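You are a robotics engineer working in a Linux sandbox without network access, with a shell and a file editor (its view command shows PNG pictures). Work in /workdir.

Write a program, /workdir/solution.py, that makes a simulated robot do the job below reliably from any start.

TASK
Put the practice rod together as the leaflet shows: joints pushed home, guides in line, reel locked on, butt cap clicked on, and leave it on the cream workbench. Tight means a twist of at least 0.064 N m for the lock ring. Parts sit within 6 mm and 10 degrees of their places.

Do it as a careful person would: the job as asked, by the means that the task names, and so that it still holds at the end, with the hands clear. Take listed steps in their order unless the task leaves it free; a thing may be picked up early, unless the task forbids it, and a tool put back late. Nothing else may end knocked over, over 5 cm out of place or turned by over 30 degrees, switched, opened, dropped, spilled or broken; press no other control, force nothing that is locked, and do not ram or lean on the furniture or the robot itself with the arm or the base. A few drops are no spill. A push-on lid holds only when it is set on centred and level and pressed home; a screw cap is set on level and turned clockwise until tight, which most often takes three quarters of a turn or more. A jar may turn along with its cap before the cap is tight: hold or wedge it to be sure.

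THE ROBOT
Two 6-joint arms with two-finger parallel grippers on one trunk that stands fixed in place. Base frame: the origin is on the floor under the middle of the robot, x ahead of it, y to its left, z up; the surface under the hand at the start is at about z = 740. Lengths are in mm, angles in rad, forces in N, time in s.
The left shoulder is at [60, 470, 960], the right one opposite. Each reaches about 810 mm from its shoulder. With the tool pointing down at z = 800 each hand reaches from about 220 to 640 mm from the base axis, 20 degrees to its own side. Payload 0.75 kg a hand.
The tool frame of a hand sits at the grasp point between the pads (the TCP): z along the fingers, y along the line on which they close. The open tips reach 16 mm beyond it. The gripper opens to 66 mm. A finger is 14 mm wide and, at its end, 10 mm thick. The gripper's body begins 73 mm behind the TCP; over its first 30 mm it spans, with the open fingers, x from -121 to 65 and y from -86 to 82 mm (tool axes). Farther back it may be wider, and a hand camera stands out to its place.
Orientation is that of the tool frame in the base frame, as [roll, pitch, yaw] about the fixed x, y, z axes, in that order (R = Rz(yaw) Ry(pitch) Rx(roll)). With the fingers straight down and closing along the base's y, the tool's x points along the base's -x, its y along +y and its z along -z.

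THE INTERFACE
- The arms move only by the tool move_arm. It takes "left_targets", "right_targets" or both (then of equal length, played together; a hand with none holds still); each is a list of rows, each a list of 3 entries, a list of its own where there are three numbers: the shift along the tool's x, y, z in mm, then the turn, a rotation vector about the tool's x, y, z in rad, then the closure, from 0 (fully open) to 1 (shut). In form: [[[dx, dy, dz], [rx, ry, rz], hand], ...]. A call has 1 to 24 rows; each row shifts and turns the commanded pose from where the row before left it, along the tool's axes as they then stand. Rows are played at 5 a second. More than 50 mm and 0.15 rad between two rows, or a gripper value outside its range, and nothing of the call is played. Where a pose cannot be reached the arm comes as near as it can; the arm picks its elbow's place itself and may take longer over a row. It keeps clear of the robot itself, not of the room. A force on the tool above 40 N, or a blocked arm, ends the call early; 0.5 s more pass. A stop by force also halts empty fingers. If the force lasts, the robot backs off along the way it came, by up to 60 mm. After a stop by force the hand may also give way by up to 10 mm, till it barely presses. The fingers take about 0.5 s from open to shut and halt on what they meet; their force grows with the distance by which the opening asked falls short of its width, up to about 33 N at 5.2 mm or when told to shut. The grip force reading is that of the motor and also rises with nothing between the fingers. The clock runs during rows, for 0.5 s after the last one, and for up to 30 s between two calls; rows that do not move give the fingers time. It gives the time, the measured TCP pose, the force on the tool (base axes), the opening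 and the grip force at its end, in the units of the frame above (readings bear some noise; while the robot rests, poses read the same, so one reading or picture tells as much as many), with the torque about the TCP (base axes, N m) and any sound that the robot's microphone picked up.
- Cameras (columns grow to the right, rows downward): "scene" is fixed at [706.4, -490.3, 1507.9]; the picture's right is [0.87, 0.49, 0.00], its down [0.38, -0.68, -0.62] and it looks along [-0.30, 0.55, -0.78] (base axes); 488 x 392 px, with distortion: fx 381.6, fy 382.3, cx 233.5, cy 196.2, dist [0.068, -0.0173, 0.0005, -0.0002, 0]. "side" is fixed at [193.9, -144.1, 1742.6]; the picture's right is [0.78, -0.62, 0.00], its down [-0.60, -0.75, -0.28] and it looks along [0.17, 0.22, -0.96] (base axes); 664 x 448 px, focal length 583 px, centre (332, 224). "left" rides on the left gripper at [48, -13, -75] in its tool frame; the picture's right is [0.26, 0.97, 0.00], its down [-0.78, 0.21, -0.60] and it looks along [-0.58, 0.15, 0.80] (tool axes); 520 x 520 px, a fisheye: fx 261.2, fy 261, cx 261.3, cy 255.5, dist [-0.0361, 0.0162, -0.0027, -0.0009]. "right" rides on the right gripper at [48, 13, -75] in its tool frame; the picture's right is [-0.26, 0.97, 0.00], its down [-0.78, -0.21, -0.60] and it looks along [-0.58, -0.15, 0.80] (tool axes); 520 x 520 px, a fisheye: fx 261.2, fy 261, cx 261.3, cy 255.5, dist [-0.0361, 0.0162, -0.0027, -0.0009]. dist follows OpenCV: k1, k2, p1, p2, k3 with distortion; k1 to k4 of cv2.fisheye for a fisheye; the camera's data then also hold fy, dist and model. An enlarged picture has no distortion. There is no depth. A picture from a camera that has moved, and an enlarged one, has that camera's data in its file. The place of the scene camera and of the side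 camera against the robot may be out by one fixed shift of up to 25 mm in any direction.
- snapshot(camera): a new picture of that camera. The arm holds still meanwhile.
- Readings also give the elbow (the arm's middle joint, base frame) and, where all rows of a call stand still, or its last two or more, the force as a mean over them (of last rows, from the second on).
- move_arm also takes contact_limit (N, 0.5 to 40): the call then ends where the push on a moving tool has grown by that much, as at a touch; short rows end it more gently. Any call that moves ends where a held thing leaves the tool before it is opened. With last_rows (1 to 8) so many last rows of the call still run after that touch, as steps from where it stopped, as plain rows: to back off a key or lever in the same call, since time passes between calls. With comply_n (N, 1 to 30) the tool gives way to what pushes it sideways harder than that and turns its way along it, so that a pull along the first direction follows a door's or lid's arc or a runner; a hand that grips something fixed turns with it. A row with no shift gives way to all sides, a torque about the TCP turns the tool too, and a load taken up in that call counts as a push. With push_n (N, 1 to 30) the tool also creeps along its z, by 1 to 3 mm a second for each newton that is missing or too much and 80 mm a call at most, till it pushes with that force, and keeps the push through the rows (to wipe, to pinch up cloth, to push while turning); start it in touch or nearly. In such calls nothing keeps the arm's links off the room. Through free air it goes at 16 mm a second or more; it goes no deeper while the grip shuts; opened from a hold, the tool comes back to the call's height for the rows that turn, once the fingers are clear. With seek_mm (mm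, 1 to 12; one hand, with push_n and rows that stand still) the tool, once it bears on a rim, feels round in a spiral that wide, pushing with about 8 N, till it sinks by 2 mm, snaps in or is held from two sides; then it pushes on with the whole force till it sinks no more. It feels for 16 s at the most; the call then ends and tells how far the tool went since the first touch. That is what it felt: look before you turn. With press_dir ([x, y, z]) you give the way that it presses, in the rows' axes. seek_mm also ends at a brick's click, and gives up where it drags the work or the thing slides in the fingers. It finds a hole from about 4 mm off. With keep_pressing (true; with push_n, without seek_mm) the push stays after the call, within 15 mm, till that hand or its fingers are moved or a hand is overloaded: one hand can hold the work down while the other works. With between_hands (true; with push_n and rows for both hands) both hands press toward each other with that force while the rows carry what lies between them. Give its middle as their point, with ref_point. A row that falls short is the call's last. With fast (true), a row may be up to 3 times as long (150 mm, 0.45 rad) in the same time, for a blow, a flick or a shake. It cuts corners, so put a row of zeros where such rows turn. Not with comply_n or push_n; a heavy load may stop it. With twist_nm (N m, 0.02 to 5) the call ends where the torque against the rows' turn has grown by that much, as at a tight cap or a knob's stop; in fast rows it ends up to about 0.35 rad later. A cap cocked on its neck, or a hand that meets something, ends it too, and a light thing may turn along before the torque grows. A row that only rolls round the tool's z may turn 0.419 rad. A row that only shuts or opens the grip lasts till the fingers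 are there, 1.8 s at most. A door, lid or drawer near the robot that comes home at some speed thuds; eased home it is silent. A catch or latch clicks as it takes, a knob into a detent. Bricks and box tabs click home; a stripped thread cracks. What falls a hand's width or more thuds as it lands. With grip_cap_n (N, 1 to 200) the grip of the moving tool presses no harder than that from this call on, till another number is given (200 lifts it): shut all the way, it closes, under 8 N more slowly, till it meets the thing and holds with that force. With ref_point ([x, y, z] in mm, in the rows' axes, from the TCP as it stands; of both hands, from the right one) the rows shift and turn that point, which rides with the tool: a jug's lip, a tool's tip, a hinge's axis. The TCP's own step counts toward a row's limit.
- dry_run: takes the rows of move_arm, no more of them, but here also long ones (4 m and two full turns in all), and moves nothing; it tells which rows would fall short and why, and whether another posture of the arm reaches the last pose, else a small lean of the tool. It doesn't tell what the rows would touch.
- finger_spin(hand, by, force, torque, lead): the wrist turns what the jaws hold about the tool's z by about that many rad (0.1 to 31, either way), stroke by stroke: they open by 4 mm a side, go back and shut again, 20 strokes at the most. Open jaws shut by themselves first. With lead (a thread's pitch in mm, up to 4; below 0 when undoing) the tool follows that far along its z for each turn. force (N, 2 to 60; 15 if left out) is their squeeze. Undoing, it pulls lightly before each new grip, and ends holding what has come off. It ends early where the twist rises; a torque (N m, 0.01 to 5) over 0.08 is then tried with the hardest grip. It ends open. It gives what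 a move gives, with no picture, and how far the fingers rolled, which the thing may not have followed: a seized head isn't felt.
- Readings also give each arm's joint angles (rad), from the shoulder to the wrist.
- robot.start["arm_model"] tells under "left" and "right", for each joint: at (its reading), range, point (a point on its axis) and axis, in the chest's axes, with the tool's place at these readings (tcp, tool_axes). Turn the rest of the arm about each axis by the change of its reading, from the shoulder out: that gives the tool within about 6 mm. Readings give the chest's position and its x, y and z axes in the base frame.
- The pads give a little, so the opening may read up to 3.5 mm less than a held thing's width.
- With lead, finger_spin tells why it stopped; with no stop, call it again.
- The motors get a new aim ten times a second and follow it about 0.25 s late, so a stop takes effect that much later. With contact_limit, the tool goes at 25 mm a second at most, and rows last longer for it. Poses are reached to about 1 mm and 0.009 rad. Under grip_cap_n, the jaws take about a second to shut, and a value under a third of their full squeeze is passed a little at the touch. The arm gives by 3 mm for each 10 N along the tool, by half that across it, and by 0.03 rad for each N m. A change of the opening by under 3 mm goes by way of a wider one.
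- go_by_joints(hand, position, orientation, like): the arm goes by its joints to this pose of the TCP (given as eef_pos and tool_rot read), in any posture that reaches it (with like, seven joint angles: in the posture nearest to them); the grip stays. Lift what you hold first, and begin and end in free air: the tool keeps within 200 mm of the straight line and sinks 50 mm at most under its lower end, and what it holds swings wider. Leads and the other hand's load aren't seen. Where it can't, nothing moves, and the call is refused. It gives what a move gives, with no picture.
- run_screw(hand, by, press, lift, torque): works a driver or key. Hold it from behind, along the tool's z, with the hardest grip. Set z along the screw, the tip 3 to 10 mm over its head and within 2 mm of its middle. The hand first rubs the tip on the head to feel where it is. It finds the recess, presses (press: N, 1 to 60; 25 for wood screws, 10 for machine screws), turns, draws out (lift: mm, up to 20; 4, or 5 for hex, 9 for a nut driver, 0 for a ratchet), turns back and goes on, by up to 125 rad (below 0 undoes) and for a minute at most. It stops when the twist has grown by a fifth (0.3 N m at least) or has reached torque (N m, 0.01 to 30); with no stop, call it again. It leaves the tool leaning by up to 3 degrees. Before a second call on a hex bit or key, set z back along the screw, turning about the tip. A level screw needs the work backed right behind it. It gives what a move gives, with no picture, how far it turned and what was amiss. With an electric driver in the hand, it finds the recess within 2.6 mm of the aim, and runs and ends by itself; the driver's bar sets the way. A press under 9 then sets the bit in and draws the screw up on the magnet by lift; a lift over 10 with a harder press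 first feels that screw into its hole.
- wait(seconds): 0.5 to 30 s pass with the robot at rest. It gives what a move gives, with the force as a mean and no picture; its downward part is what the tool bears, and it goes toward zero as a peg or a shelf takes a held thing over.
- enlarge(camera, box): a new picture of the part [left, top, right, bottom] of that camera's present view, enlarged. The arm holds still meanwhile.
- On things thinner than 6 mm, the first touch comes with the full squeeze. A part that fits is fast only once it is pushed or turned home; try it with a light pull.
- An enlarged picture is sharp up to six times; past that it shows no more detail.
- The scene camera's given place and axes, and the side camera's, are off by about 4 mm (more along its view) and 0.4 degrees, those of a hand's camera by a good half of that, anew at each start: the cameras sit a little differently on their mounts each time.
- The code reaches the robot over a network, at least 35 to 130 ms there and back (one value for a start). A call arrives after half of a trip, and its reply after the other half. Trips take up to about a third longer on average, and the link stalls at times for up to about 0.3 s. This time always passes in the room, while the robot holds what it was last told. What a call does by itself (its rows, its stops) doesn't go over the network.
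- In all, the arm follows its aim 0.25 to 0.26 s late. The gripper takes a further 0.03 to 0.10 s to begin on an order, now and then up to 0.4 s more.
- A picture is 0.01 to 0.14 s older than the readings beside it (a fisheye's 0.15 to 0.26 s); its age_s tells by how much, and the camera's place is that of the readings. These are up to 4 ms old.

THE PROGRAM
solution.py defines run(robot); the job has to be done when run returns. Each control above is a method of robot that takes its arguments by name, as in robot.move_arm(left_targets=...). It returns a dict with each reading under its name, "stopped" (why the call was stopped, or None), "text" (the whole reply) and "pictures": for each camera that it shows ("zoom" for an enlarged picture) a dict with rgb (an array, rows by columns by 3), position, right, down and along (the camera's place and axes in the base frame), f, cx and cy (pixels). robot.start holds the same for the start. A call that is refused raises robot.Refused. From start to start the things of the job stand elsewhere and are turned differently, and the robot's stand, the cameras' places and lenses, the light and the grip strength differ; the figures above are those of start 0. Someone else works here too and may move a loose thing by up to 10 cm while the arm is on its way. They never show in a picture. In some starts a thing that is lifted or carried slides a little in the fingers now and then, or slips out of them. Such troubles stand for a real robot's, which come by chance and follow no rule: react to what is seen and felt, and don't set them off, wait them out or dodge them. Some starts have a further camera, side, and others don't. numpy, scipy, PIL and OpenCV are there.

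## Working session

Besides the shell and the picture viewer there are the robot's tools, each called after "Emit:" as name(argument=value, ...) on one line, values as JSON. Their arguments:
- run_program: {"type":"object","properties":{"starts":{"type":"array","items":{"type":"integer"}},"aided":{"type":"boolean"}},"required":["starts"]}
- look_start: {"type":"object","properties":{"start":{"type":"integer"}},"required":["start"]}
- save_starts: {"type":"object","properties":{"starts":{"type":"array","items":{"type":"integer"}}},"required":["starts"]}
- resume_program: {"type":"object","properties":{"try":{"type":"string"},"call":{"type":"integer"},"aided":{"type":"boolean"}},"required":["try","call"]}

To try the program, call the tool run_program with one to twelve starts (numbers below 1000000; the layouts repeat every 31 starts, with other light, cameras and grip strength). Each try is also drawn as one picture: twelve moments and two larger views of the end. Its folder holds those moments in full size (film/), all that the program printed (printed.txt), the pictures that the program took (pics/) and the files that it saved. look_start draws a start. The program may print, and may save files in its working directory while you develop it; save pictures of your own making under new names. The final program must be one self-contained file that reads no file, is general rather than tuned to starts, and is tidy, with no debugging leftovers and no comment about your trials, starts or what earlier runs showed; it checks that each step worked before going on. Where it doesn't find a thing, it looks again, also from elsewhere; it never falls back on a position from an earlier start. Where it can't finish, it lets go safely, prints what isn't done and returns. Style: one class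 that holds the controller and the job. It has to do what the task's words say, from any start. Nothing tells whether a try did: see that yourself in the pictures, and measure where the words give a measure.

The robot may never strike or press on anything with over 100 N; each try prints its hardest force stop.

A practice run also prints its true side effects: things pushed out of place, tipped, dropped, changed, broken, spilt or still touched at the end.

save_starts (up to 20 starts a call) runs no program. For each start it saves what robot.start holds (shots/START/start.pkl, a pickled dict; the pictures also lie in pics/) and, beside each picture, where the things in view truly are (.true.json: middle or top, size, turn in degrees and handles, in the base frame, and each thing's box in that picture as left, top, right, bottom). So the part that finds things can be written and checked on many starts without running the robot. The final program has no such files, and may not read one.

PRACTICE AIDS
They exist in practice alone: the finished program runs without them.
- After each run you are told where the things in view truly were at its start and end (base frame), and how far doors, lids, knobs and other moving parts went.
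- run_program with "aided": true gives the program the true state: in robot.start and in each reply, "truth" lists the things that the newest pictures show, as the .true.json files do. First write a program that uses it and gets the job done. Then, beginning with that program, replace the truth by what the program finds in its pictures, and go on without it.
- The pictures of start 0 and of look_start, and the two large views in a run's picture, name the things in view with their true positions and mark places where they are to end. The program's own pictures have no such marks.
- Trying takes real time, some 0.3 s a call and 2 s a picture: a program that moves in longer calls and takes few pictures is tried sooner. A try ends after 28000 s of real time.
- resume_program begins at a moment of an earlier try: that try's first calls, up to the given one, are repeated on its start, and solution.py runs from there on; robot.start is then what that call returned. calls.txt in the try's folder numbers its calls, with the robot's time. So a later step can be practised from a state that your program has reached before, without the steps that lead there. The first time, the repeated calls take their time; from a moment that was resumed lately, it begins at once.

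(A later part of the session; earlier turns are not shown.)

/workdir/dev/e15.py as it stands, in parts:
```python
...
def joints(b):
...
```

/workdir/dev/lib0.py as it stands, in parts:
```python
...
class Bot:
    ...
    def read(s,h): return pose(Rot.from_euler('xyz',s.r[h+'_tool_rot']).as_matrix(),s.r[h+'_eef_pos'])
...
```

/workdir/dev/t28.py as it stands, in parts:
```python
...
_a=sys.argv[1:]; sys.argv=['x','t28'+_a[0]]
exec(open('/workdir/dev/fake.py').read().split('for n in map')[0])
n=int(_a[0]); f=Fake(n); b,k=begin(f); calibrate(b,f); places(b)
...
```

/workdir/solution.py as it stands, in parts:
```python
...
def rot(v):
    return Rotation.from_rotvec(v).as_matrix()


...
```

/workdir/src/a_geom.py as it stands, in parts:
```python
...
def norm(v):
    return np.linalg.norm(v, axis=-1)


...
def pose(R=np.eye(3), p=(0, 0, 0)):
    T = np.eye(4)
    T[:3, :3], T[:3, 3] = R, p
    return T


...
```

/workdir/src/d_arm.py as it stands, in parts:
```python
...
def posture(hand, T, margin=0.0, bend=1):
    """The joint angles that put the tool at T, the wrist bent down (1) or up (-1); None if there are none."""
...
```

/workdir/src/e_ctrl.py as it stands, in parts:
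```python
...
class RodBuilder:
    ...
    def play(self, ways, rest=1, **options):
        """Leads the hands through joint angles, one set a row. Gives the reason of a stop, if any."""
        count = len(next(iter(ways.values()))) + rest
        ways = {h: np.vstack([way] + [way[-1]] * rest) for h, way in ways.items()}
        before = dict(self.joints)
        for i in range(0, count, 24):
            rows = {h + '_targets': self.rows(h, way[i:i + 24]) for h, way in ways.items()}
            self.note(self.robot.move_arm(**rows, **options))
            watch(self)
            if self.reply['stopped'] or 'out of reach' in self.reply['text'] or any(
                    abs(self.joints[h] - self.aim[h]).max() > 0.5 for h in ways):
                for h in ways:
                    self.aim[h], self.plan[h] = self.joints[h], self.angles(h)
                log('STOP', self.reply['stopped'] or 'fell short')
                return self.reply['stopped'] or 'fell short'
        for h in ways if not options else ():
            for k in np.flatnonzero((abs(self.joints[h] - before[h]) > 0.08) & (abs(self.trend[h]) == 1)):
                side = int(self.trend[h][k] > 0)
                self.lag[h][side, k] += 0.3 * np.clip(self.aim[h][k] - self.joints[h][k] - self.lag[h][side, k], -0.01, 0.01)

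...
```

```bash
cd /workdir; cat src/f_job.py src/g_fit.py
```

```text
    # ------------------------------------------------------------ holding

    def carried(self, hand):
        return self.tool(hand) @ self.held[hand].H

    def shape(self, name, neighbours=1):
        """A part together with its neighbours in the rod, and with what is fitted to it."""
        if name not in self.rod:
            return SHAPES[name]
        k = self.rod.index(name)
        parts = {other: shift(PITCH * (i - k), 0, 0) for i, other in enumerate(self.rod) if abs(i - k) <= neighbours}
        return [solid for other, T in {**parts, **self.fitted}.items() for solid in placed(SHAPES[other], T)]

    def see(self, hand, name, T, spread, frame, enough=0.65):
        """Looks at a part that is expected at T, and gives its pose. The doubt widens till it is met well."""
        view, shape, best = self.look(hand), self.shape(name), None
        for wider in (1, 2.2, 4):
            found = fit(view, shape, T, frame, np.multiply(spread, wider), self.screens())
            log('see', hand, name, found.edges, found.colour, int(found.count), gap(frame, found.T @ inv(T) @ frame) * S6,
                view=view, shape=shape, T=found.T)
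            found.merit = (found.edges + 0.2 * found.colour) * (found.count > 15) - 0.01 * wider
            best = found if best is None or found.merit > best.merit else best
            if best.merit > 0.75:
                break
        if best.merit < enough:
            raise Setback(f'the {name} part is not where it was')
        return best.T

    def grip_frame(self, hand):
        """The axes about which a held part can slide and swing between the pads."""
        T = self.tool(hand)
        x = (self.carried(hand) if self.held[hand].name in ORDER else T)[:3, 0]
        return pose(axes_xz(x, T[:3, 2]), at(T, PAD))

    def play_in_grip(self, hand):
        """By how much a held part usually shifts and turns along the axes of the grip."""
        return np.array((1, 0.4, 1.5, 0.1, 2, 0.5) if self.held[hand].name in ORDER else (1, 0.4, 1, 0.7, 1.5, 0.7))

    def check_hold(self, hand):
        """Sees how a part lies in the fingers now."""
        part = self.held[hand]
        if self.width[hand] < 0.8:
            raise Setback(f'the {part.name} part is not in the {hand} hand')
        part.H = centred(part.name, part.H)
        T = self.see(hand, part.name, self.carried(hand), (2, 0.8, 2, 2, 2, 0.7), self.grip_frame(hand), 0.5)
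        part.H = inv(self.tool(hand)) @ T
        log('   held at', at(inv(part.H), PAD), 'dir', part.H[:3, 0], 'g', grip_roll(part.H) / DEG, 'w', self.width[hand])

    def pick(self, hand, name):
        """Lifts a part off the bench, by the first of its grips that the hand can reach."""
        T = self.place[name]
        grip = best_grip(hand, name, T)
        if grip is None:
            raise Setback(f'the {hand} hand cannot reach the {name} part')
        opening, hover = {'butt': (42, 22), 'reel': (66, 34), 'ring': (44, 22), 'cap': (44, 22)}.get(name, (28, 22))
        core = at(inv(T) @ grip(T), PAD) * X if name in ORDER else CORE[name]
        turns = np.array({'reel': (1, 12, 1), 'ring': (0.01, 1, 1), 'cap': (0.01, 1, 1)}.get(name, (4, 1.5, 1.5)))
        self.closure[hand] = 0.0
        self.travel(hand, self.reach(hand, shift(0, 0, 72) @ grip(T), 1))
        T = self.see(hand, name, T, (5, 5, 5, *turns), T @ shift(core))
        self.closure[hand] = 1 - opening / 66
        self.move({hand: shift(0, 0, hover) @ grip(T)}, step=10)
        for attempt in range(3):
            T = self.place[name] = self.see(hand, name, T, (2, 2, 2, *turns / 2.5), T @ shift(core))
            off = (grip(T) - self.tool(hand))[:3, 3]
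            log('   off', off)
            if abs(off[:2] @ self.tool(hand)[:2, 1]) < (1 if name == 'reel' else 3):
                break
            self.move({hand: shift(0.8 * off * [1, 1, 0]) @ self.planned(hand)}, step=4)
        self.move({hand: shift(0, 0, off[2]) @ self.planned(hand) if name == 'reel' else grip(T)}, step=6)
        H = inv(self.tool(hand)) @ T
        log('   before closing', at(H, core))
        self.grip(hand, 0, 4)
        self.held[hand] = Bag(name=name, H=centred(name, H))
        self.move({hand: shift(0, 0, 25) @ self.planned(hand)}, step=8, rest=0)
        self.move({hand: shift(0, 0, 65) @ self.planned(hand)})
        self.check_hold(hand)

    def hand_over(self, giver, name, s, roll, play=8, side=1):
        """The other hand takes the upright rod by a part, at s, with its camera toward the butt (side 1) or the tip."""
        taker, part = OTHER[giver], self.held[giver]
        tilt, opening = 15 if side > 0 else 5, 50 if name == 'butt' else 40
        onward = shift(PITCH * (ORDER.index(name) - ORDER.index(part.name)), 0, 0)

        def grip_at(T, u):
            return grasp(T, s, T[:3, :3] @ turn(0, (roll + play * u) * DEG) @ Z, side, tilt * DEG)

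        def scene(u):
            G, H = grip_at(np.eye(4), u), inv(part.H @ onward)
            close = apart(*[at4(T, hand_balls(h, 20))[8:] for h, T in ((giver, H), (taker, G))])
            return {giver: [H, H @ shift(0, 0, -60), H], taker: [G @ shift(0, 0, -45), G]}, u * u + (max(0, 15 - close) / 3) ** 2

        staged = self.stage(scene, (s + at(inv(part.H @ onward), PAD)[0]) / 2, -Z)
        self.travel(giver, staged[giver])
        self.check_hold(giver)
        self.closure[taker] = 1 - opening / 66
        T, u = self.carried(giver) @ onward, staged['u']
        self.travel(taker, self.reach(taker, grip_at(T, u) @ shift(0, 0, -45), np.sign(staged[taker][4])), False)
        T = self.see(taker, name, T, (4, 4, 4, 3, 2, 2), T @ shift(s, 0, 0))
        self.move({taker: grip_at(T, u) @ shift(0, 0, -16)}, step=8)
        T = self.see(taker, name, T, (2, 2, 2, 2, 1, 1), T @ shift(s, 0, 0))
        self.move({taker: grip_at(T, u)}, step=5)
        H = inv(self.tool(taker)) @ T
        log('   before closing', at(inv(H), PAD), 'g', grip_roll(H) / DEG)
        self.grip(taker, 0, 4)
        if self.width[taker] < 0.8:
            raise Setback(f'the {taker} hand missed the rod')
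        self.held[taker] = Bag(name=name, H=centred(name, H))
        self.relax(giver, taker)
        self.let_go(giver)
        self.check_hold(taker)

    def let_go(self, hand, back=60):
        self.grip(hand, min(66, self.width[hand] + 26))
        self.held[hand] = None
        self.move({hand: self.planned(hand) @ shift(0, 0, -back)}, step=12)

    # ------------------------------------------------------------ joining

    def relate(self, holder, points, doubt, eyes=HANDS):
        """Sees two held parts together, and learns by what skew the worker's pose differs from its reading."""
        worker = OTHER[holder]
        skew = {holder: np.eye(4), worker: self.skew}
        shape = {h: self.shape(self.held[h].name, 0) for h in HANDS}
        place = {h: skew[h] @ self.carried(h) for h in HANDS}
        frame = {h: skew[h] @ self.grip_frame(h) for h in HANDS}
        points = np.vstack([at(place[holder], points[0]), at(place[worker], points[1])])
        views = {h: self.look(h, at(inv(skew[h]), points)) for h in eyes}
        for h in eyes:
            views[h].T = skew[h] @ views[h].T
        hands = [(skew[h] @ self.tool(h), fingers(self.width[h])) for h in HANDS]
        screens = {h: hands + [(place[OTHER[h]], shape[OTHER[h]])] for h in HANDS}
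        slide = {h: nudger(frame[h], np.multiply(self.play_in_grip(h), h in eyes)) for h in HANDS}

        def sighting(eye, h):
            def poses(z):
                z = np.pad(z, ((0, 0), (0, 18 - z.shape[1])))
                M = slide[h](z[:, 6:12] if h == holder else z[:, 12:]) @ T[h]
                return M if h == eye else arm(z[:, :6]) @ M if h == worker else inv(arm(z[:, :6])) @ M

            return views[eye], shape[h], poses, screens[h]

        for wider in (1, 3):
            T = {**place, **{h: fit(views[h], shape[h], place[h], frame[h], 0.7 * wider * self.play_in_grip(h), screens[h], 1.2).T
                             for h in eyes}}
            arm = nudger(shift(points.mean(0)), np.array([1, 1, 1, 0.4, 0.4, 0.4]) * doubt * wider)
            own, other = [sighting(h, h) for h in eyes], [sighting(h, OTHER[h]) for h in eyes]
            z, found = polish(own + other, np.r_[hunt(other, 1.2), np.zeros(12)], 1.2)
            log('relate', np.array([f.edges for f in found]), [int(f.count) for f in found])
            for i, h in enumerate(eyes): log(view=views[h], shape=shape[h], T=found[i].T, more=[(shape[OTHER[h]], found[i + len(eyes)].T)])
            met = [f.edges * (f.count > 8) for f in found]
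            if min(met) > 0.4 and np.mean(met) > 0.62:
                for h, f in zip(eyes, found):
                    self.held[h].H = inv(skew[h] @ self.tool(h)) @ f.T
                self.skew = arm(z[None, :6])[0] @ self.skew
                return views
        raise Setback('the two parts are not seen together')

    def relation(self, holder):
        """The pose of the worker's part in the frame of the holder's."""
        return inv(self.carried(holder)) @ self.skew @ self.carried(OTHER[holder])

    def sight_joint(self, holder, doubt=1):
        """Sees how spigot and ferrule stand to each other, with the roll taken from the dots."""
        worker = OTHER[holder]
        view = self.relate(holder, ([168 * X], [34 * X]), doubt)[holder]
        for h, s, T, slide in ((holder, 173.4, self.carried(holder), 2), (worker, 29.8, self.skew @ self.carried(worker), 6)):
            dot = find_dot(view, self.held[h].name, T, s, slide)
            if dot is not None:
                self.held[h].H = self.held[h].H @ pose(turn(0, dot[1]))
                if h == worker and T[:3, 0] @ (T[:3, 3] - at(self.carried(holder), 190 * X)) < 0:
                    self.skew = shift(dot[0] * T[:3, 0]) @ self.skew
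        M = self.relation(holder)
        log('   joint', M[:3, 3] - LENGTH * X, rotvec(M[:3, :3]) / DEG)
        return M

    def aimed(self, holder, goal, share=1.0):
        """The worker's pose that takes its part, by a share of the way, to `goal` in the frame of the holder's part."""
        A, M = inv(self.skew) @ self.carried(holder), self.relation(holder)
        return A @ between(M, goal, share) @ inv(M) @ inv(A) @ self.planned(OTHER[holder])

    def onward(self, holder, d):
        """The worker's planned pose, shifted by d in the axes of the holder's part."""
        return shift((inv(self.skew) @ self.carried(holder))[:3, :3] @ d) @ self.planned(OTHER[holder])

    def line_up(self, holder, goal, run_up, sight, doubt, tip=0):
        """Brings the worker's part to `goal`, till `sight()` finds it there within `doubt` (mm and degrees).

        Friction makes a joint's place depend on its way there, so each joint always comes from the side
        from which it comes on the stroke that follows: from `run_up`.
        """
        worker, sides = OTHER[holder], None
        for attempt in range(10):
            G = self.aimed(holder, goal, 0.75 if attempt else 1)
            q = self.reach(worker, G)
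            back = self.reach(worker, self.onward(holder, run_up) @ inv(self.planned(worker)) @ G) - q
            sides = np.sign(back) if sides is None else sides
            self.move({worker: q + sides * np.maximum(abs(back), 0.012)}, step=8, rest=0)
            self.move({worker: q}, step=5)
            error = gap(goal @ shift(tip, 0, 0), sight() @ shift(tip, 0, 0)) * [1, 1, 1, 1 / DEG, 1 / DEG, 1 / DEG]
            if norm(error / doubt) < 1 + 0.08 * attempt:
                return
        raise Setback(f'the {self.held[worker].name} part does not come into line')

    def approach(self, holder, staged, waiting, near):
        """Takes the holder to its stage, and the worker's part by way of a waiting pose to `near`, in the rod's frame."""
        worker = OTHER[holder]
        self.travel(holder, staged[holder])
        self.check_hold(holder)
        self.travel(worker, self.reach(worker, self.carried(holder) @ waiting, np.sign(staged[worker][4])), False)
        self.check_hold(worker)
        self.skew = np.eye(4)
        self.move({worker: self.carried(holder) @ near @ inv(self.held[worker].H)}, step=8)

    def join(self, holder):
        """Pushes the spigot of the worker's part home in the ferrule of the holder's, dots in line."""
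        worker = OTHER[holder]
        a, b = self.held[holder], self.held[worker]
        poses = {holder: [inv(a.H), inv(a.H) @ shift(0, 0, -70), shift(6, 0, 0) @ inv(a.H)],
                 worker: [shift(LENGTH + 45, 0, 0) @ inv(b.H), shift(PITCH - 12, 0, 0) @ inv(b.H)]}
        self.approach(holder, self.stage(lambda u: (poses, u * u), LENGTH, -Z), poses[worker][0], shift(LENGTH + 11, 0, 0))
        self.sight_joint(holder, 4)

        def in_line(s):
            return pose(turn(0, -0.6 * self.twist), s * X)

        for attempt in range(4):
            self.line_up(holder, in_line(LENGTH + 4.5), 13 * X, lambda: self.sight_joint(holder), (4, 1.3, 1.3, 4, 3, 3))
            before = self.plan[worker]
            self.move({worker: self.onward(holder, (LENGTH - 7 - self.relation(holder)[0, 3]) * X)}, step=3)
            M = self.sight_joint(holder)
            if norm(M[1:3, 3]) < 1.5 and M[0, 3] < LENGTH - 2.5:
                break
            log('MISSED')
            self.move({worker: before}, step=5)
            self.sight_joint(holder, 1.5)
        else:
            raise Setback(f'the {b.name} spigot does not find its ferrule')
        for depth in (14, 15.5, 17, 17.5):
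            self.move({worker: self.aimed(holder, in_line(LENGTH - depth), 0.9)}, step=3)
            if abs(gap(self.sight_joint(holder), in_line(0))[3]) < 2.2 * DEG:
                break
        for extra in (7, 11, 15):
            home = self.onward(holder, (PITCH - extra - self.relation(holder)[0, 3]) * X)
            self.move({worker: home, holder: shift(0.4 * extra * self.carried(holder)[:3, 0]) @ self.planned(holder)}, step=4)
            state(self, 'pushed')
            self.relax(holder, worker)
            M = self.sight_joint(holder, 1.5)
            if M[0, 3] < PITCH + 1.2:
                self.rod.append(b.name)
                self.twist += rotvec(M[:3, :3])[0]
                self.let_go(holder)
                return
        raise Setback(f'the {b.name} spigot does not go home')

    # ------------------------------------------------------ reel, ring, cap

    def heard_click(self):
        return any(word in self.reply['text'].partition('heard')[2] for word in ('snap', 'click'))

    def sight_reel(self, doubt=1):
        self.relate('left', ([150 * X, 250 * X + 80 * Z], [-TOE * X, TOE * X]), doubt)
        M = self.relation('left')
        log('   reel', gap(SEATED, M) * S6, 'toe', at(M, -TOE * X) - at(SEATED, -TOE * X))
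        return M

    def fit_reel(self):
        """Lays the reel's foot on the seat of the upright rod, and slides its toe under the hood till it clicks."""
        butt, reel = self.held['left'], self.held['right']
        poses = {'left': [inv(butt.H)],
                 'right': [shift(20, 0, 35) @ SEATED @ inv(reel.H), shift(-15, 0, -5) @ SEATED @ inv(reel.H),
                           SEATED @ inv(reel.H) @ shift(0, 0, -70)]}
        self.approach('left', self.stage(lambda u: (poses, u * u), 190, -Z), poses['right'][0], shift(16, 0, 12) @ SEATED)
        self.sight_reel(4)
        for aside in (0.6, 1.5, -0.6, 0.6, 2.4, -1.6):
            self.line_up('left', shift(9, aside, 1) @ SEATED, 13 * X + 3 * Z, self.sight_reel, (4, 0.8, 1.5, 2.5, 1.5, 3), -TOE)
            before, clicked = self.plan['right'], False
            self.move({'right': self.onward('left', (SEATED[0, 3] - self.relation('left')[0, 3]) * X - 3 * Z)}, step=3)
            for push in range(8):
                clicked |= self.heard_click()
                short = self.sight_reel(1.3)[0, 3] - SEATED[0, 3]
                if clicked or push > 1 and short > 5:
                    break
                self.move({'right': self.onward('left', -5 * X - Z * (push < 1))}, step=3)
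            if clicked or short < 1.2:
                self.relax(*HANDS)
                if abs(self.sight_reel(1.5)[0, 3] - SEATED[0, 3]) < 1.8:
                    self.fitted['reel'] = SEATED
                    self.let_go('right', 55)
                    return
            log('REEL BLOCKED')
            self.move({'right': before}, step=5)
            self.sight_reel(1.5)
        raise Setback('the reel does not click under the hood')

    def sight_end(self, doubt=1):
        self.relate('left', ([235 * X, BUTT * X], AROUND), doubt, ['right'])
        M = self.relation('left')
        log('   end', M[:3, 3], 'dir', M[1:3, 0] / DEG)
        return M

    def coaxial(self, s):
        """The right hand's ring or cap on the rod's axis, its mouth at s, rolled as it is."""
        return pose(axes_xz(X, self.relation('left')[:3, 2]), s * X)

    def thread_on(self):
        """Leads the ring or the cap over the end of the butt."""
        butt, part = self.held['left'], self.held['right']

        def scene(u):
            grips = ((325, part.H), (245, part.H), (240, GRIP if part.name == 'ring' else part.H))
            return {'left': [inv(butt.H)], 'right': [pose(turn(0, 2 * u), s * X) @ inv(H) for s, H in grips]}, 0

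        staged = self.stage(scene, 230, unit([0, -1, -0.3]))
        self.approach('left', staged, scene(staged['u'])[0]['right'][0], pose(turn(0, 2 * staged['u']), 300 * X))
        self.sight_end(4)
        for attempt in range(4):
            self.line_up('left', self.coaxial(BUTT + 6), 13 * X, self.sight_end, (4, 1.2, 1.2, 90, 2.5, 2.5))
            before = self.plan['right']
            self.move({'right': self.onward('left', (BUTT - 10 - self.relation('left')[0, 3]) * X)}, step=3)
            M = self.sight_end()
            if M[0, 3] < BUTT - 3.5 and norm(M[1:3, 3]) < 3:
                return
            log('END MISSED')
            self.move({'right': before}, step=5)
            self.sight_end(1.5)
        raise Setback(f'the {part.name} does not go over the end of the butt')

    def roll(self, hand, by, step, **options):
        """Rolls a hand about its own axis. Tells whether that was stopped."""
        count = int(np.ceil(abs(by) / step))
        row = [[0, 0, 0], [0, 0, by / count], self.closure[hand]]
        self.note(self.robot.move_arm(**{hand + '_targets': [row] * count}, **options))
        self.aim[hand], self.plan[hand] = (q + by * np.eye(6)[5] for q in (self.aim[hand], self.plan[hand]))
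        log('   roll', by, self.joints[hand][5], bool(self.reply['stopped']), 'Mz %.3f' % (self.reply[hand + '_moment'] @ self.tool(hand)[:3, 2]))
        return bool(self.reply['stopped'])

    def sight_ring(self, doubt=1):
        """Sees how far the ring has run down the thread, and where the rod stands from the right hand."""
        T, ring, seat = inv(self.skew) @ self.carried('left'), self.fitted['ring'], SHAPES['butt'][:1]
        frame, screens = T @ ring, self.screens()
        view = self.look('right', at(frame, np.vstack([AROUND, 35 * X, -20 * X])))
        spread = np.array([2.5, 2.5, 2.5, 0.01, 1.5, 1.5]) * doubt
        seen = first_good(fit(view, seat + placed(SHAPES['ring'], ring), T, frame, spread * wider, screens, 1.2) for wider in (1, 2, 4))
        if seen.edges < 0.6:
            log('   ring?', seen.edges, view=view, shape=seat + placed(SHAPES['ring'], ring), T=seen.T)
            raise Setback('the ring is not seen on the rod')
        moved, slid = nudger(seen.T @ ring, (1, 1, 1, 0.01, 0.5, 0.5)), nudger(np.eye(4), (1.5, 0, 0, 0, 0, 0))
        z, found = polish([(view, seat, lambda z: moved(z[:, :6]) @ seen.T, screens + [(seen.T @ ring, SHAPES['ring'])]),
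                           (view, SHAPES['ring'], lambda z: moved(z[:, :6]) @ seen.T @ ring @ slid(z[:, [6] * 6]),
                            screens + [(seen.T, seat)])], np.zeros(7), 1.2)
        self.skew = self.carried('left') @ inv(found[0].T)
        self.fitted['ring'] = shift(np.clip(ring[0, 3] + 1.5 * z[6], LOCKED - 0.5, THREAD + 1), 0, 0)
        log('   ring', ring[0, 3], ring[0, 3] + 1.5 * z[6], seen.edges, found[0].edges, found[1].edges, view=view, shape=seat, T=found[0].T, more=[(SHAPES['ring'], found[1].T)])
        return found[1].T

    def face_ring(self, distance=0, doubt=1):
        """Brings the right wrist in line with the ring on the rod."""
        for attempt in range(5):
            ring, tool = self.sight_ring(1 if attempt else doubt), self.tool('right')
            goal = pose(axes_xz(ring[:3, 0], -tool[:3, 0]), at(ring, distance * X)) @ inv(GRIP)
            off = gap(tool, goal)
            log('   off', off * S6)
            if norm(off[:3]) > 2 or norm(off[3:]) > 4 * DEG:
                self.move({'right': between(tool, goal, 0.85) @ inv(tool) @ self.planned('right')}, step=5, swing=0.05)
            if norm(off[:3]) < 4 and norm(off[3:]) < 6 * DEG:
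                return
        raise Setback('the right hand does not come in line with the ring')

    def regrip_ring(self):
        """Rolls the open fingers back, and takes the ring anew."""
        self.face_ring()
        self.roll('right', -2.5 - self.plan['right'][5], 0.4)
        self.face_ring()
        self.grip('right', 0, 4)

    def turn_ring(self, by, step):
        """Turns the ring on. Tells whether the twist grew, or the rod began to turn along."""
        before, butt = self.joints['right'][5], self.held['left']
        stiff = self.roll('right', by, step, twist_nm=0.1)
        self.fitted['ring'] = shift(max(LOCKED, self.fitted['ring'][0, 3] - LEAD * (self.joints['right'][5] - before)), 0, 0)
        H = butt.H
        self.check_hold('left')
        along = wrap(grip_roll(H) - grip_roll(butt.H))
        butt.H = H @ pose(turn(0, along))
        return stiff or abs(along) > 0.3 * min(by, 1)

    def release_ring(self):
        self.grip('right', 44, 4)
        if abs(self.aim['right'] - self.joints['right'])[5] > 0.04:
            self.aim['right'][5], self.plan['right'][5] = self.joints['right'][5], self.angles('right')[5]

    def fit_ring(self):
        """Screws the ring over the heel of the reel's foot, till the wrist twice feels it tight."""
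        if 'ring' not in self.fitted:
            self.thread_on()
            for s in (258, THREAD - 2, THREAD - 5):
                self.move({'right': self.aimed('left', self.coaxial(s), 0.9)}, step=4)
                if self.sight_end()[0, 3] < THREAD + 1.2:
                    break
            self.move({'right': self.aimed('left', shift(-3, 0, 0) @ self.relation('left') @ pose(turn(0, -0.5)))}, step=4)
            self.held['right'], self.fitted['ring'] = None, shift(THREAD, 0, 0)
            self.release_ring()
        stiff = False
        for stroke in range(14):
            self.regrip_ring()
            again, left = stiff, (self.fitted['ring'][0, 3] - LOCKED) / LEAD
            if again and left < 6:
                stiff = self.turn_ring(0.6, 0.025)
            else:
                stiff = self.turn_ring(4.8, 0.2) if left > 8.5 else any(self.turn_ring(0.9, 0.1) for _ in range(6))
            self.release_ring()
            if again and stiff and left < 6:
                self.fitted['ring'] = shift(LOCKED, 0, 0)
                return self.let_go('right', 60)
        raise Setback('the lock ring does not get tight')

    def fit_cap(self):
        """Presses the cap on till it clicks."""
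        self.thread_on()
        for push in range(9):
            self.move({'right': self.onward('left', -4 * X), 'left': shift(2 * self.carried('left')[:3, 0]) @ self.planned('left')}, step=3)
            if self.heard_click():
                break
        clicked = self.heard_click()
        self.relax(*HANDS)
        if not clicked or self.sight_end(2)[0, 3] > CAPPED + 3:
            raise Setback('the cap does not click on')
        self.fitted['cap'] = shift(CAPPED, 0, 0)
        self.let_go('right', 50)

    def lay_down(self, T):
        """The right hand lays the rod on the bench, its butt section at T."""
        self.check_hold('right')
        self.make_way('left', at4(T @ inv(self.held['right'].H), self.load('right')))
        above = shift(0, 0, 95) @ T @ spin(-0.04 * Z, 100 * X)
        self.travel('right', self.reach('right', above @ inv(self.held['right'].H), 1))
        for up in (35, 0):
            self.check_hold('right')
            self.move({'right': shift(0, 0, up - 3) @ T @ inv(self.held['right'].H)}, step=6, swing=0.02)
        state(self, 'down', ['right'])
        self.check_hold('right')
        T = self.carried('right')
        self.grip('right', 50, 4)
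        self.held['right'] = None
        self.move({'right': shift(0, 0, 70) @ self.planned('right')}, step=10)
        return self.see('right', 'butt', T, (4, 4, 4, 8, 1, 1), T @ shift(140, 0, 0))
```

```bash
cd /workdir; cat dev/mk.sh dev/dbg.py dev/e15.py dev/e18.py dev/e22.py dev/fake.py dev/fakestub.py
```

```text
#!/bin/bash
cd /workdir; cat src/[a-m]_*.py dev/dbg.py > solution.py
if [ -n "$2" ]; then echo "CK='$(cat $2)'" >> solution.py; else echo "CK=None" >> solution.py; fi
cat $(for f in ${1//,/ }; do echo dev/$f; done) >> solution.py; python3 -c "import ast;ast.parse(open('/workdir/solution.py').read())"


import pickle, os
np.set_printoptions(precision=2,suppress=True,linewidth=200)
S6=np.array([1,1,1,1/DEG,1/DEG,1/DEG]); _N=[0]; ME=[None]
def _draw(view,shape,T,screens=(),step=2.,im=None,col=(255,0,255)):
    if im is None: im=view.rgb.astype(np.uint8).copy()
    e,k=marks(view,shape,T,screens,step)
    for u in project(view,at(T,e[:,:3])): cv2.circle(im,tuple(int(round(x*16)) for x in u),12,col,-1,cv2.LINE_AA,4)
    return im
def dump(n,o): pickle.dump(o,open(n+'.pkl','wb'))
def log(*a,view=None,shape=None,T=None,more=(),quiet=False):
    t=''
    if view is not None:
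        im=view.rgb.astype(np.uint8).copy()
        for sh,TT in ([(shape,T)] if shape is not None else [])+list(more): im=_draw(view,sh,TT,ME[0].screens() if ME[0] else (),im=im)
        _N[0]+=1; t='[%d]'%_N[0]; cv2.imwrite('d%03d.jpg'%_N[0],im[...,::-1],[1,92])
        pickle.dump(dict(rgb=view.rgb.astype(np.uint8),T=view.T,model=view.model,dist=view.dist,f=view.f,c=view.c,fitT=T,more=[m[1] for m in more],tag=a[:3],
                         tools={h:ME[0].tool(h) for h in HANDS},width=dict(ME[0].width)),open('d%03d.pkl'%_N[0],'wb'))
    if not a: return
    with open('log.txt','a') as f: print('%6.1f'%ME[0].reply['clock'],t,*[('%.2f'%x if isinstance(x,(float,np.floating)) else x) for x in a],file=f)
SLOT={'yellow':(-68,1,'R'),'blue':(-34,1,'D'),'red':(0,1,'L'),'white':(34,-1,'L'),'green':(68,-1,'R')}
def slot(n):
    v,d,g=SLOT[n]; x=X*d; left=np.cross(Z,-x); z={'L':left,'R':-left,'D':-Z}[g]
    return pose(axes_xz(x,z),[-100*d,v,0])
def restT(t): return pose(rot(Z*np.radians(t['yaw'])),[*t['centre'][:2],764])
def TR(r): return {t['name']:t for t in r['truth']}
def state(b,tag,hs=HANDS):
    r=b.reply
    for h in hs: log(tag,h,'p',b.tool(h)[:3,3],'lag',(b.aim[h]-b.joints[h])*1e3,'F',r[h+'_force'],'w',r[h+'_width'],r[h+'_grasp_force'],r['stopped'] or '',r.get('sound',''))
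def overview(b,cam='side',P=(380,0,900),half=110):
    v=make_view(b.lens[cam]); u=project(v,np.array(P,float)); H,W=v.rgb.shape[:2]; hh=half*H/W
    u=np.clip(u,[half,hh],[W-half,H-hh])
    p=b.robot.enlarge(camera=cam,box=[float(x) for x in(u[0]-half,u[1]-hh,u[0]+half,u[1]+hh)])['pictures']['zoom']; log('overview',view=make_view(p))
import base64, zlib
class Count:
    def __init__(s,r,n=0): s.r=r; s.n=n; s.start=r.start; s.Refused=r.Refused
    def __getattr__(s,k):
        f=getattr(s.r,k)
        def g(**kw):
            s.n+=1; o=f(**kw)
            with open('texts.txt','a') as t: print(s.n,k,{a:b for a,b in kw.items() if 'targets' not in a},'\n'.join(l for l in o['text'].split('\n') if not l.startswith(('left_','right_','chest','truth')))[:400].replace('\n',' | '),file=t)
            return o
        return g
def ckpt(b,name,**extra):
    d={k:v for k,v in b.__dict__.items() if k not in('robot','reply','lens')}
    d['reply0']={k:v for k,v in b.reply.items() if k not in('pictures','truth')}
    d['lens']={c:{**p,'rgb':np.zeros_like(p['rgb'])} for c,p in b.lens.items()}
    open(f'ck_{name}_{b.robot.n}.b64','w').write(base64.b64encode(zlib.compress(pickle.dumps((d,extra,b.robot.n)))).decode()); log('CKPT',name,b.robot.n)
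def begin(robot):
    if CK:
        d,extra,n=pickle.loads(zlib.decompress(base64.b64decode(CK)))
        b=RodBuilder.__new__(RodBuilder); b.__dict__.update(d); b.__dict__.setdefault('fitted',{}); b.robot=Count(robot,n); b.room.edge=b.t0['cream workbench']['top'][0]-340 if hasattr(b,'t0') and not hasattr(b.room,'edge') else b.room.edge; b.reply=b.__dict__.get('reply0',{'clock':0}); ('left_width' in robot.start) and b.note(robot.start); ME[0]=b; b.__dict__.setdefault('plan',{h:b.angles(h) for h in HANDS}); return b,Bag(**extra)
    b=RodBuilder(Count(robot)); ME[0]=b; return b,None
_W={}
def watch(b):
    r=b.reply
    for h in HANDS:
        if b.held[h] and b.closure[h]==1:
            w,f=r[h+'_width'],r[h+'_grasp_force']
            if f<14: log('TROUBLE',h,b.held[h].name,'w',w,'f',f)
    if 'heard' in r['text']: log('SOUND',r.get('heard'),[l for l in r['text'].split('\n') if 'heard' in l])
def truthlog(b,*names):
    t=TR(b.robot.snapshot(camera='scene')) 
    for n,v in t.items():
        if any(k in n for k in names): log('TRUTH',n,v.get('centre'),v.get('yaw'),v.get('size'))

def run(robot):
    import traceback
    try: main(robot)
    except Exception as e:
        log('CRASH',traceback.format_exc()); print('CRASH',repr(e)[:100])
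        if 'Fake' in type(robot).__name__: raise
def buttT(t):
    a=np.radians(t['yaw']); x=heading(a)
    if x[1]>0: x=-x
    z=np.cross(Z,-x)
    return pose(axes_xz(x,z),np.array([*t['centre'][:2],766])-138.5*x-0.5*z)
def calibrate(b,robot):
    t=TR(robot.start); w=t['cream workbench']; yc=w.get('top',w.get('centre'))[1]; b.room=Bag(edge=w['top'][0]-340,back=t['cork-gripped butt section']['centre'][0]+40,left=yc+700,right=yc-700)
    b.move({h:b.reach(h,PARK[h]) for h in HANDS},step=30)
    for h in HANDS: log(h,b.find_mount(h),b.mount[h][:3,3])
    ALL=sum([placed(section(n),slot(n)) for n in SLOT],[])
    R0=b.find_offsets(ALL,restT(t['section rest']))
    b.place={n:R0@slot(n) for n in SLOT}; b.place['butt']=buttT(t['cork-gripped butt section']); b.t0=t
    ckpt(b,'cal')
def joints(b):
    ROLL={'red':206,'yellow':156,'green':134,'blue':206}
    for i,n in enumerate(SECTIONS):
        if i<len(b.rod)-(b.held['right'] is None): continue
        b.pick('left',n)
        if i: b.join('right')
        if n=='white': break
        b.hand_over('left',n,155,ROLL[n]); ckpt(b,'over_'+n)
    ckpt(b,'white')
    b.hand_over('left','blue',60,197)
    b.hand_over('right','white',155,190); ckpt(b,'over_white')
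    b.pick('right','butt')
    b.join('left'); ckpt(b,'butt')
def lying(t):
    r=t['small fly reel']; pv=[v for k,v in t.items() if 'spool' in k][0]['pivot']; d=np.subtract(r['centre'][:2],pv[:2]); z=-heading(np.arctan2(d[1],d[0]))
    return pose(np.column_stack([np.cross(Z,z),Z,z]),np.array([*pv[:2],757])-HUB[2]*z)
def places(b):
    t=b.t0; b.place['reel']=lying(t)
    for n,k in (('ring','lock ring'),('cap','butt cap')): b.place[n]=pose(axes_xz(Z,X),[*t[k]['centre'][:2],740])
def fittings(b):
    for n,f in (('reel',b.fit_reel),('ring',b.fit_ring),('cap',b.fit_cap)):
        if n in b.fitted: continue
        if not b.held['right']: b.pick('right',n); ckpt(b,n+'up')
        f(); ckpt(b,n+'on')
def main(robot):
    b,k=begin(robot)
    if not k: calibrate(b,robot)
    places(b)
    if not b.held['left']:
        b.rod=['butt']
        b.pick('right','butt')
        b.hand_over('right','butt',135,-45,15); ckpt(b,'cork')
    fittings(b)
def lane(b):
    t=b.t0; w=t['cream workbench']; c=w.get('top',w.get('centre')); e=c[0]-340
    p=np.array([e+110,c[1]-400,756.]); tip=np.array([e+15,p[1]+980,744.])
    R=axes_xz(unit(p-tip),-X); return pose(R,p-100*R[:,0])
def near(b):
    for i,n in enumerate(('reel','ring','cap')):
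        if best_grip('right',n,b.place[n]) is None: raise Setback('far '+n)
def main(robot):
    b,k=begin(robot)
    if not k: calibrate(b,robot)
    places(b)
    if 'butt' not in b.rod: joints(b)
    if not b.held['left'] and not b.fitted:
        b.hand_over('right','butt',max(135,at(inv(b.held['right'].H),PAD)[0]+40),-45,15); ckpt(b,'cork')
    fittings(b)
    if b.held['left']: b.hand_over('left','butt',at(inv(b.held['left'].H),PAD)[0]-55,90,4,-1); ckpt(b,'last')
    b.lay_down(lane(b))
    b.travel('right',b.reach('right',PARK['right'],1))
"""kinematic dry run of solution.py: python3 fake.py START.. (vision stubbed)"""
import sys,os,time,pickle,json,glob
os.environ['OMP_NUM_THREADS']='1'
src=open('/workdir/solution.py').read(); exec(src)
from common import load,truth
D='/tmp/fk%s'%sys.argv[1]; os.makedirs(D,exist_ok=True); os.chdir(D)
class Fake:
    Refused=KeyError
    def __init__(s,n):
        s.start=dict(load(n)); s.start['truth']=[dict(v,name=k) for k,v in truth(n).items()]; s.q={}; s.w={h:66. for h in HANDS}; s.t=0; s.calls=0
        for h in HANDS: s.q[h]=np.array(s.start[h+'_joint angles'])[[0,1,3,4,5,6]]*s.sg(h)
    def sg(s,h): return np.array([-SIDE[h],1,1,-SIDE[h],1,-SIDE[h]])
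    def out(s):
        r=dict(stopped=None,text='',clock=s.t); s.calls+=1
        for h in HANDS: r.update({h+'_joint angles':np.insert(s.q[h]*s.sg(h),2,0),h+'_width':s.w[h],h+'_grasp_force':32,h+'_force':[0,0,0],h+'_moment':[0,0,0]})
        return r
    def move_arm(s,**k):
        for h in HANDS:
            rows=k.get(h+'_targets',[])
            T=forward(h,s.q[h])
            for d,r,c in rows:
                assert norm(np.array(d))<=50 and norm(np.array(r))<=(.15 if any(d) or any(r[:2]) else .419),(d,r)
                T=T@pose(rot(r),d); s.w[h]=max(4,66*(1-c))
            if rows:
                q=posture(h,T,-.04,np.sign(s.q[h][4])); assert q is not None,(h,T); s.q[h]=q; n=len(rows)
        s.t+=n*.2+.6; return s.out()
    def go_by_joints(s,hand,like,**k): s.q[hand]=np.delete(like,2)*s.sg(hand); s.t+=2; return s.out()
    def wait(s,**k): return s.out()
    def enlarge(s,camera,box): return dict(text='',pictures={'zoom':s.start['pictures'][camera]})
    def finger_spin(s,hand,**k): s.w[hand]=36; return s.out()
    def snapshot(s,camera): s.calls+=1; return dict(text='',pictures=s.start['pictures'],truth=s.start['truth'])
def stub():
    R=RodBuilder
    R.find_mount=lambda s,h:True
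    def fo(s,shape,T,views=6):
        for h in HANDS:
            for q in s.sight_poses(h,T[:3,3],views): s.travel(h,q)
            s.travel(h,PARK[h])
        return T
    R.find_offsets=fo
    R.see=lambda s,hand,name,T,*a,**k:T
    R.relate=lambda *a,**k:{h:None for h in HANDS}
    globals()['find_dot']=lambda *a:np.zeros(2)
    _i=R.__init__
    def init(s,r): _i(s,r); s.lag={h:np.zeros((2,6)) for h in HANDS}
    R.__init__=init
stub()
if os.path.exists('/workdir/dev/fakestub.py'): exec(open('/workdir/dev/fakestub.py').read())
for n in map(int,sys.argv[1:]):
    if os.path.exists('log.txt'): os.remove('log.txt')
    f=Fake(n); t=time.time()
    try: run(f); r='ok'
    except Setback as e: r=repr(e)
    L=open('log.txt').read().split('\n')
    print(n,r,'sim %.0f calls %d cpu %.0f'%(f.t,f.calls,time.time()-t),'stages',' '.join('%.0f'%float(l.split()[2]) for l in L if ' stage ' in l),'park',sum('making way' in l for l in L),'bent',sum(' bent ' in l for l in L),'vias',sum(int(l.split()[3])-2 for l in L if ' travel ' in l),flush=True)
RodBuilder.sight_ring=lambda s,d=1:inv(s.skew)@s.carried('left')@s.fitted['ring']
_t=RodBuilder.turn_ring
RodBuilder.turn_ring=lambda s,by,step:_t(s,by,step) or s.fitted['ring'][0,3]<=LOCKED
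RodBuilder.heard_click=lambda s:True
```

```bash
cd /workdir; dev/mk.sh e15.py,e18.py,e22.py; cd dev; (timeout 550 python3 fake.py 3 4 5 8 11 2>&1 | tail -8 | cut -c1-220) & (timeout 550 python3 fake.py 22 23 25 28 30 2>&1 | tail -8| cut -c1-220); wait
```

```text
CRASH Setback('the left hand was stopped on its way')
23 Setback('the left hand was stopped on its way') sim 88 calls 26 cpu 1 stages 2 park 0 bent 0 vias 0
CRASH Setback('the right hand was stopped on its way')
25 Setback('the right hand was stopped on its way') sim 124 calls 44 cpu 2 stages 2 3 park 0 bent 0 vias 1
CRASH Setback('the left hand was stopped on its way')
28 Setback('the left hand was stopped on its way') sim 88 calls 26 cpu 2 stages 2 park 0 bent 0 vias 1
CRASH Setback('the left hand was stopped on its way')
30 Setback('the left hand was stopped on its way') sim 91 calls 27 cpu 2 stages 2 park 0 bent 0 vias 1
CRASH Setback('the left hand was stopped on its way')
4 Setback('the left hand was stopped on its way') sim 90 calls 25 cpu 2 stages 2 park 0 bent 0 vias 0
CRASH Setback('the right hand was stopped on its way')
5 Setback('the right hand was stopped on its way') sim 133 calls 45 cpu 2 stages 2 3 park 0 bent 0 vias 0
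CRASH Setback('the right hand was stopped on its way')
8 Setback('the right hand was stopped on its way') sim 133 calls 45 cpu 3 stages 2 3 park 0 bent 0 vias 2
CRASH Setback('the right hand was stopped on its way')
11 Setback('the right hand was stopped on its way') sim 129 calls 45 cpu 2 stages 2 3 park 0 bent 0 vias 1
```

```bash
cd /workdir; cat dev/sub.py; python3 - <<'E'
import re
p='/workdir/dev/fake.py'; s=open(p).read()
s=s.replace("""                T=T@pose(rot(r),d); s.w[h]=max(4,66*(1-c))
            if rows:
                q=posture(h,T,-.04,np.sign(s.q[h][4])); assert q is not None,(h,T); s.q[h]=q; n=len(rows)""",
"""                T=T@pose(rot(r),d); s.w[h]=max(4,66*(1-c))
                Q=[q for q in (posture(h,T,-.21,b) for b in (1,-1)) if q is not None]; assert Q,(h,T)
                s.q[h]=min(Q,key=lambda q:norm(q-s.q[h]))
            if rows: n=len(rows)""")
open(p,'w').write(s)
p='/workdir/src/e_ctrl.py'; s=open(p).read()
s=s.replace("""            if self.reply['stopped'] or 'out of reach' in self.reply['text'] or any(
                    abs(self.joints[h] - self.aim[h]).max() > 0.5 for h in ways):""",
"""            astray = i + 24 >= count and any(abs(self.joints[h] - self.aim[h]).max() > 0.5 for h in ways)
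            if self.reply['stopped'] or 'out of reach' in self.reply['text'] or astray:""")
open(p,'w').write(s)
E
dev/mk.sh e15.py,e18.py,e22.py; cd dev; (timeout 550 python3 fake.py 3 4 5 8 11 2>&1 | tail -8 | cut -c1-220) & (timeout 550 python3 fake.py 22 23 25 28 30 2>&1 | tail -8| cut -c1-220); wait
```

```text
def sub(f,a,b,n=1):
    f='/workdir/'+f; s=open(f).read(); assert s.count(a)>=1,(f,a); open(f,'w').write(s.replace(a,b,n))
def cut(f,a,b,new):
    """replace from the start of a up to the start of b (b=None: end)"""
    f='/workdir/'+f; s=open(f).read(); i=s.index(a); j=len(s) if b is None else s.index(b,i+1); open(f,'w').write(s[:i]+new+s[j:])
22 ok sim 698 calls 317 cpu 24 stages 2 3 1 2 1 4 1 4 2 4 4 1 1 7 2 5 park 0 bent 0 vias 26
23 ok sim 688 calls 311 cpu 22 stages 2 3 1 2 0 3 1 4 2 4 5 2 2 5 2 5 park 0 bent 0 vias 22
25 ok sim 683 calls 313 cpu 24 stages 2 3 1 2 1 3 1 4 2 4 4 2 1 6 2 5 park 0 bent 0 vias 27
28 ok sim 686 calls 311 cpu 21 stages 2 3 1 2 1 2 1 4 2 4 4 2 1 5 2 5 park 0 bent 0 vias 24
30 ok sim 695 calls 309 cpu 26 stages 2 3 1 2 1 2 1 4 2 4 4 1 2 7 1 4 park 0 bent 0 vias 26
3 ok sim 676 calls 306 cpu 23 stages 2 2 1 2 1 2 1 4 3 4 4 1 2 6 1 4 park 0 bent 0 vias 24
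4 ok sim 692 calls 310 cpu 24 stages 2 3 1 2 1 3 1 3 2 4 4 1 2 6 1 5 park 0 bent 0 vias 21
5 ok sim 693 calls 312 cpu 23 stages 2 3 1 2 0 3 1 4 2 4 5 1 1 6 2 5 park 0 bent 0 vias 23
8 ok sim 682 calls 308 cpu 26 stages 2 3 1 2 0 3 1 4 2 4 4 1 1 6 1 5 park 0 bent 0 vias 29
11 ok sim 680 calls 308 cpu 23 stages 2 3 1 2 0 3 1 4 2 4 5 2 2 6 1 5 park 0 bent 0 vias 23
```

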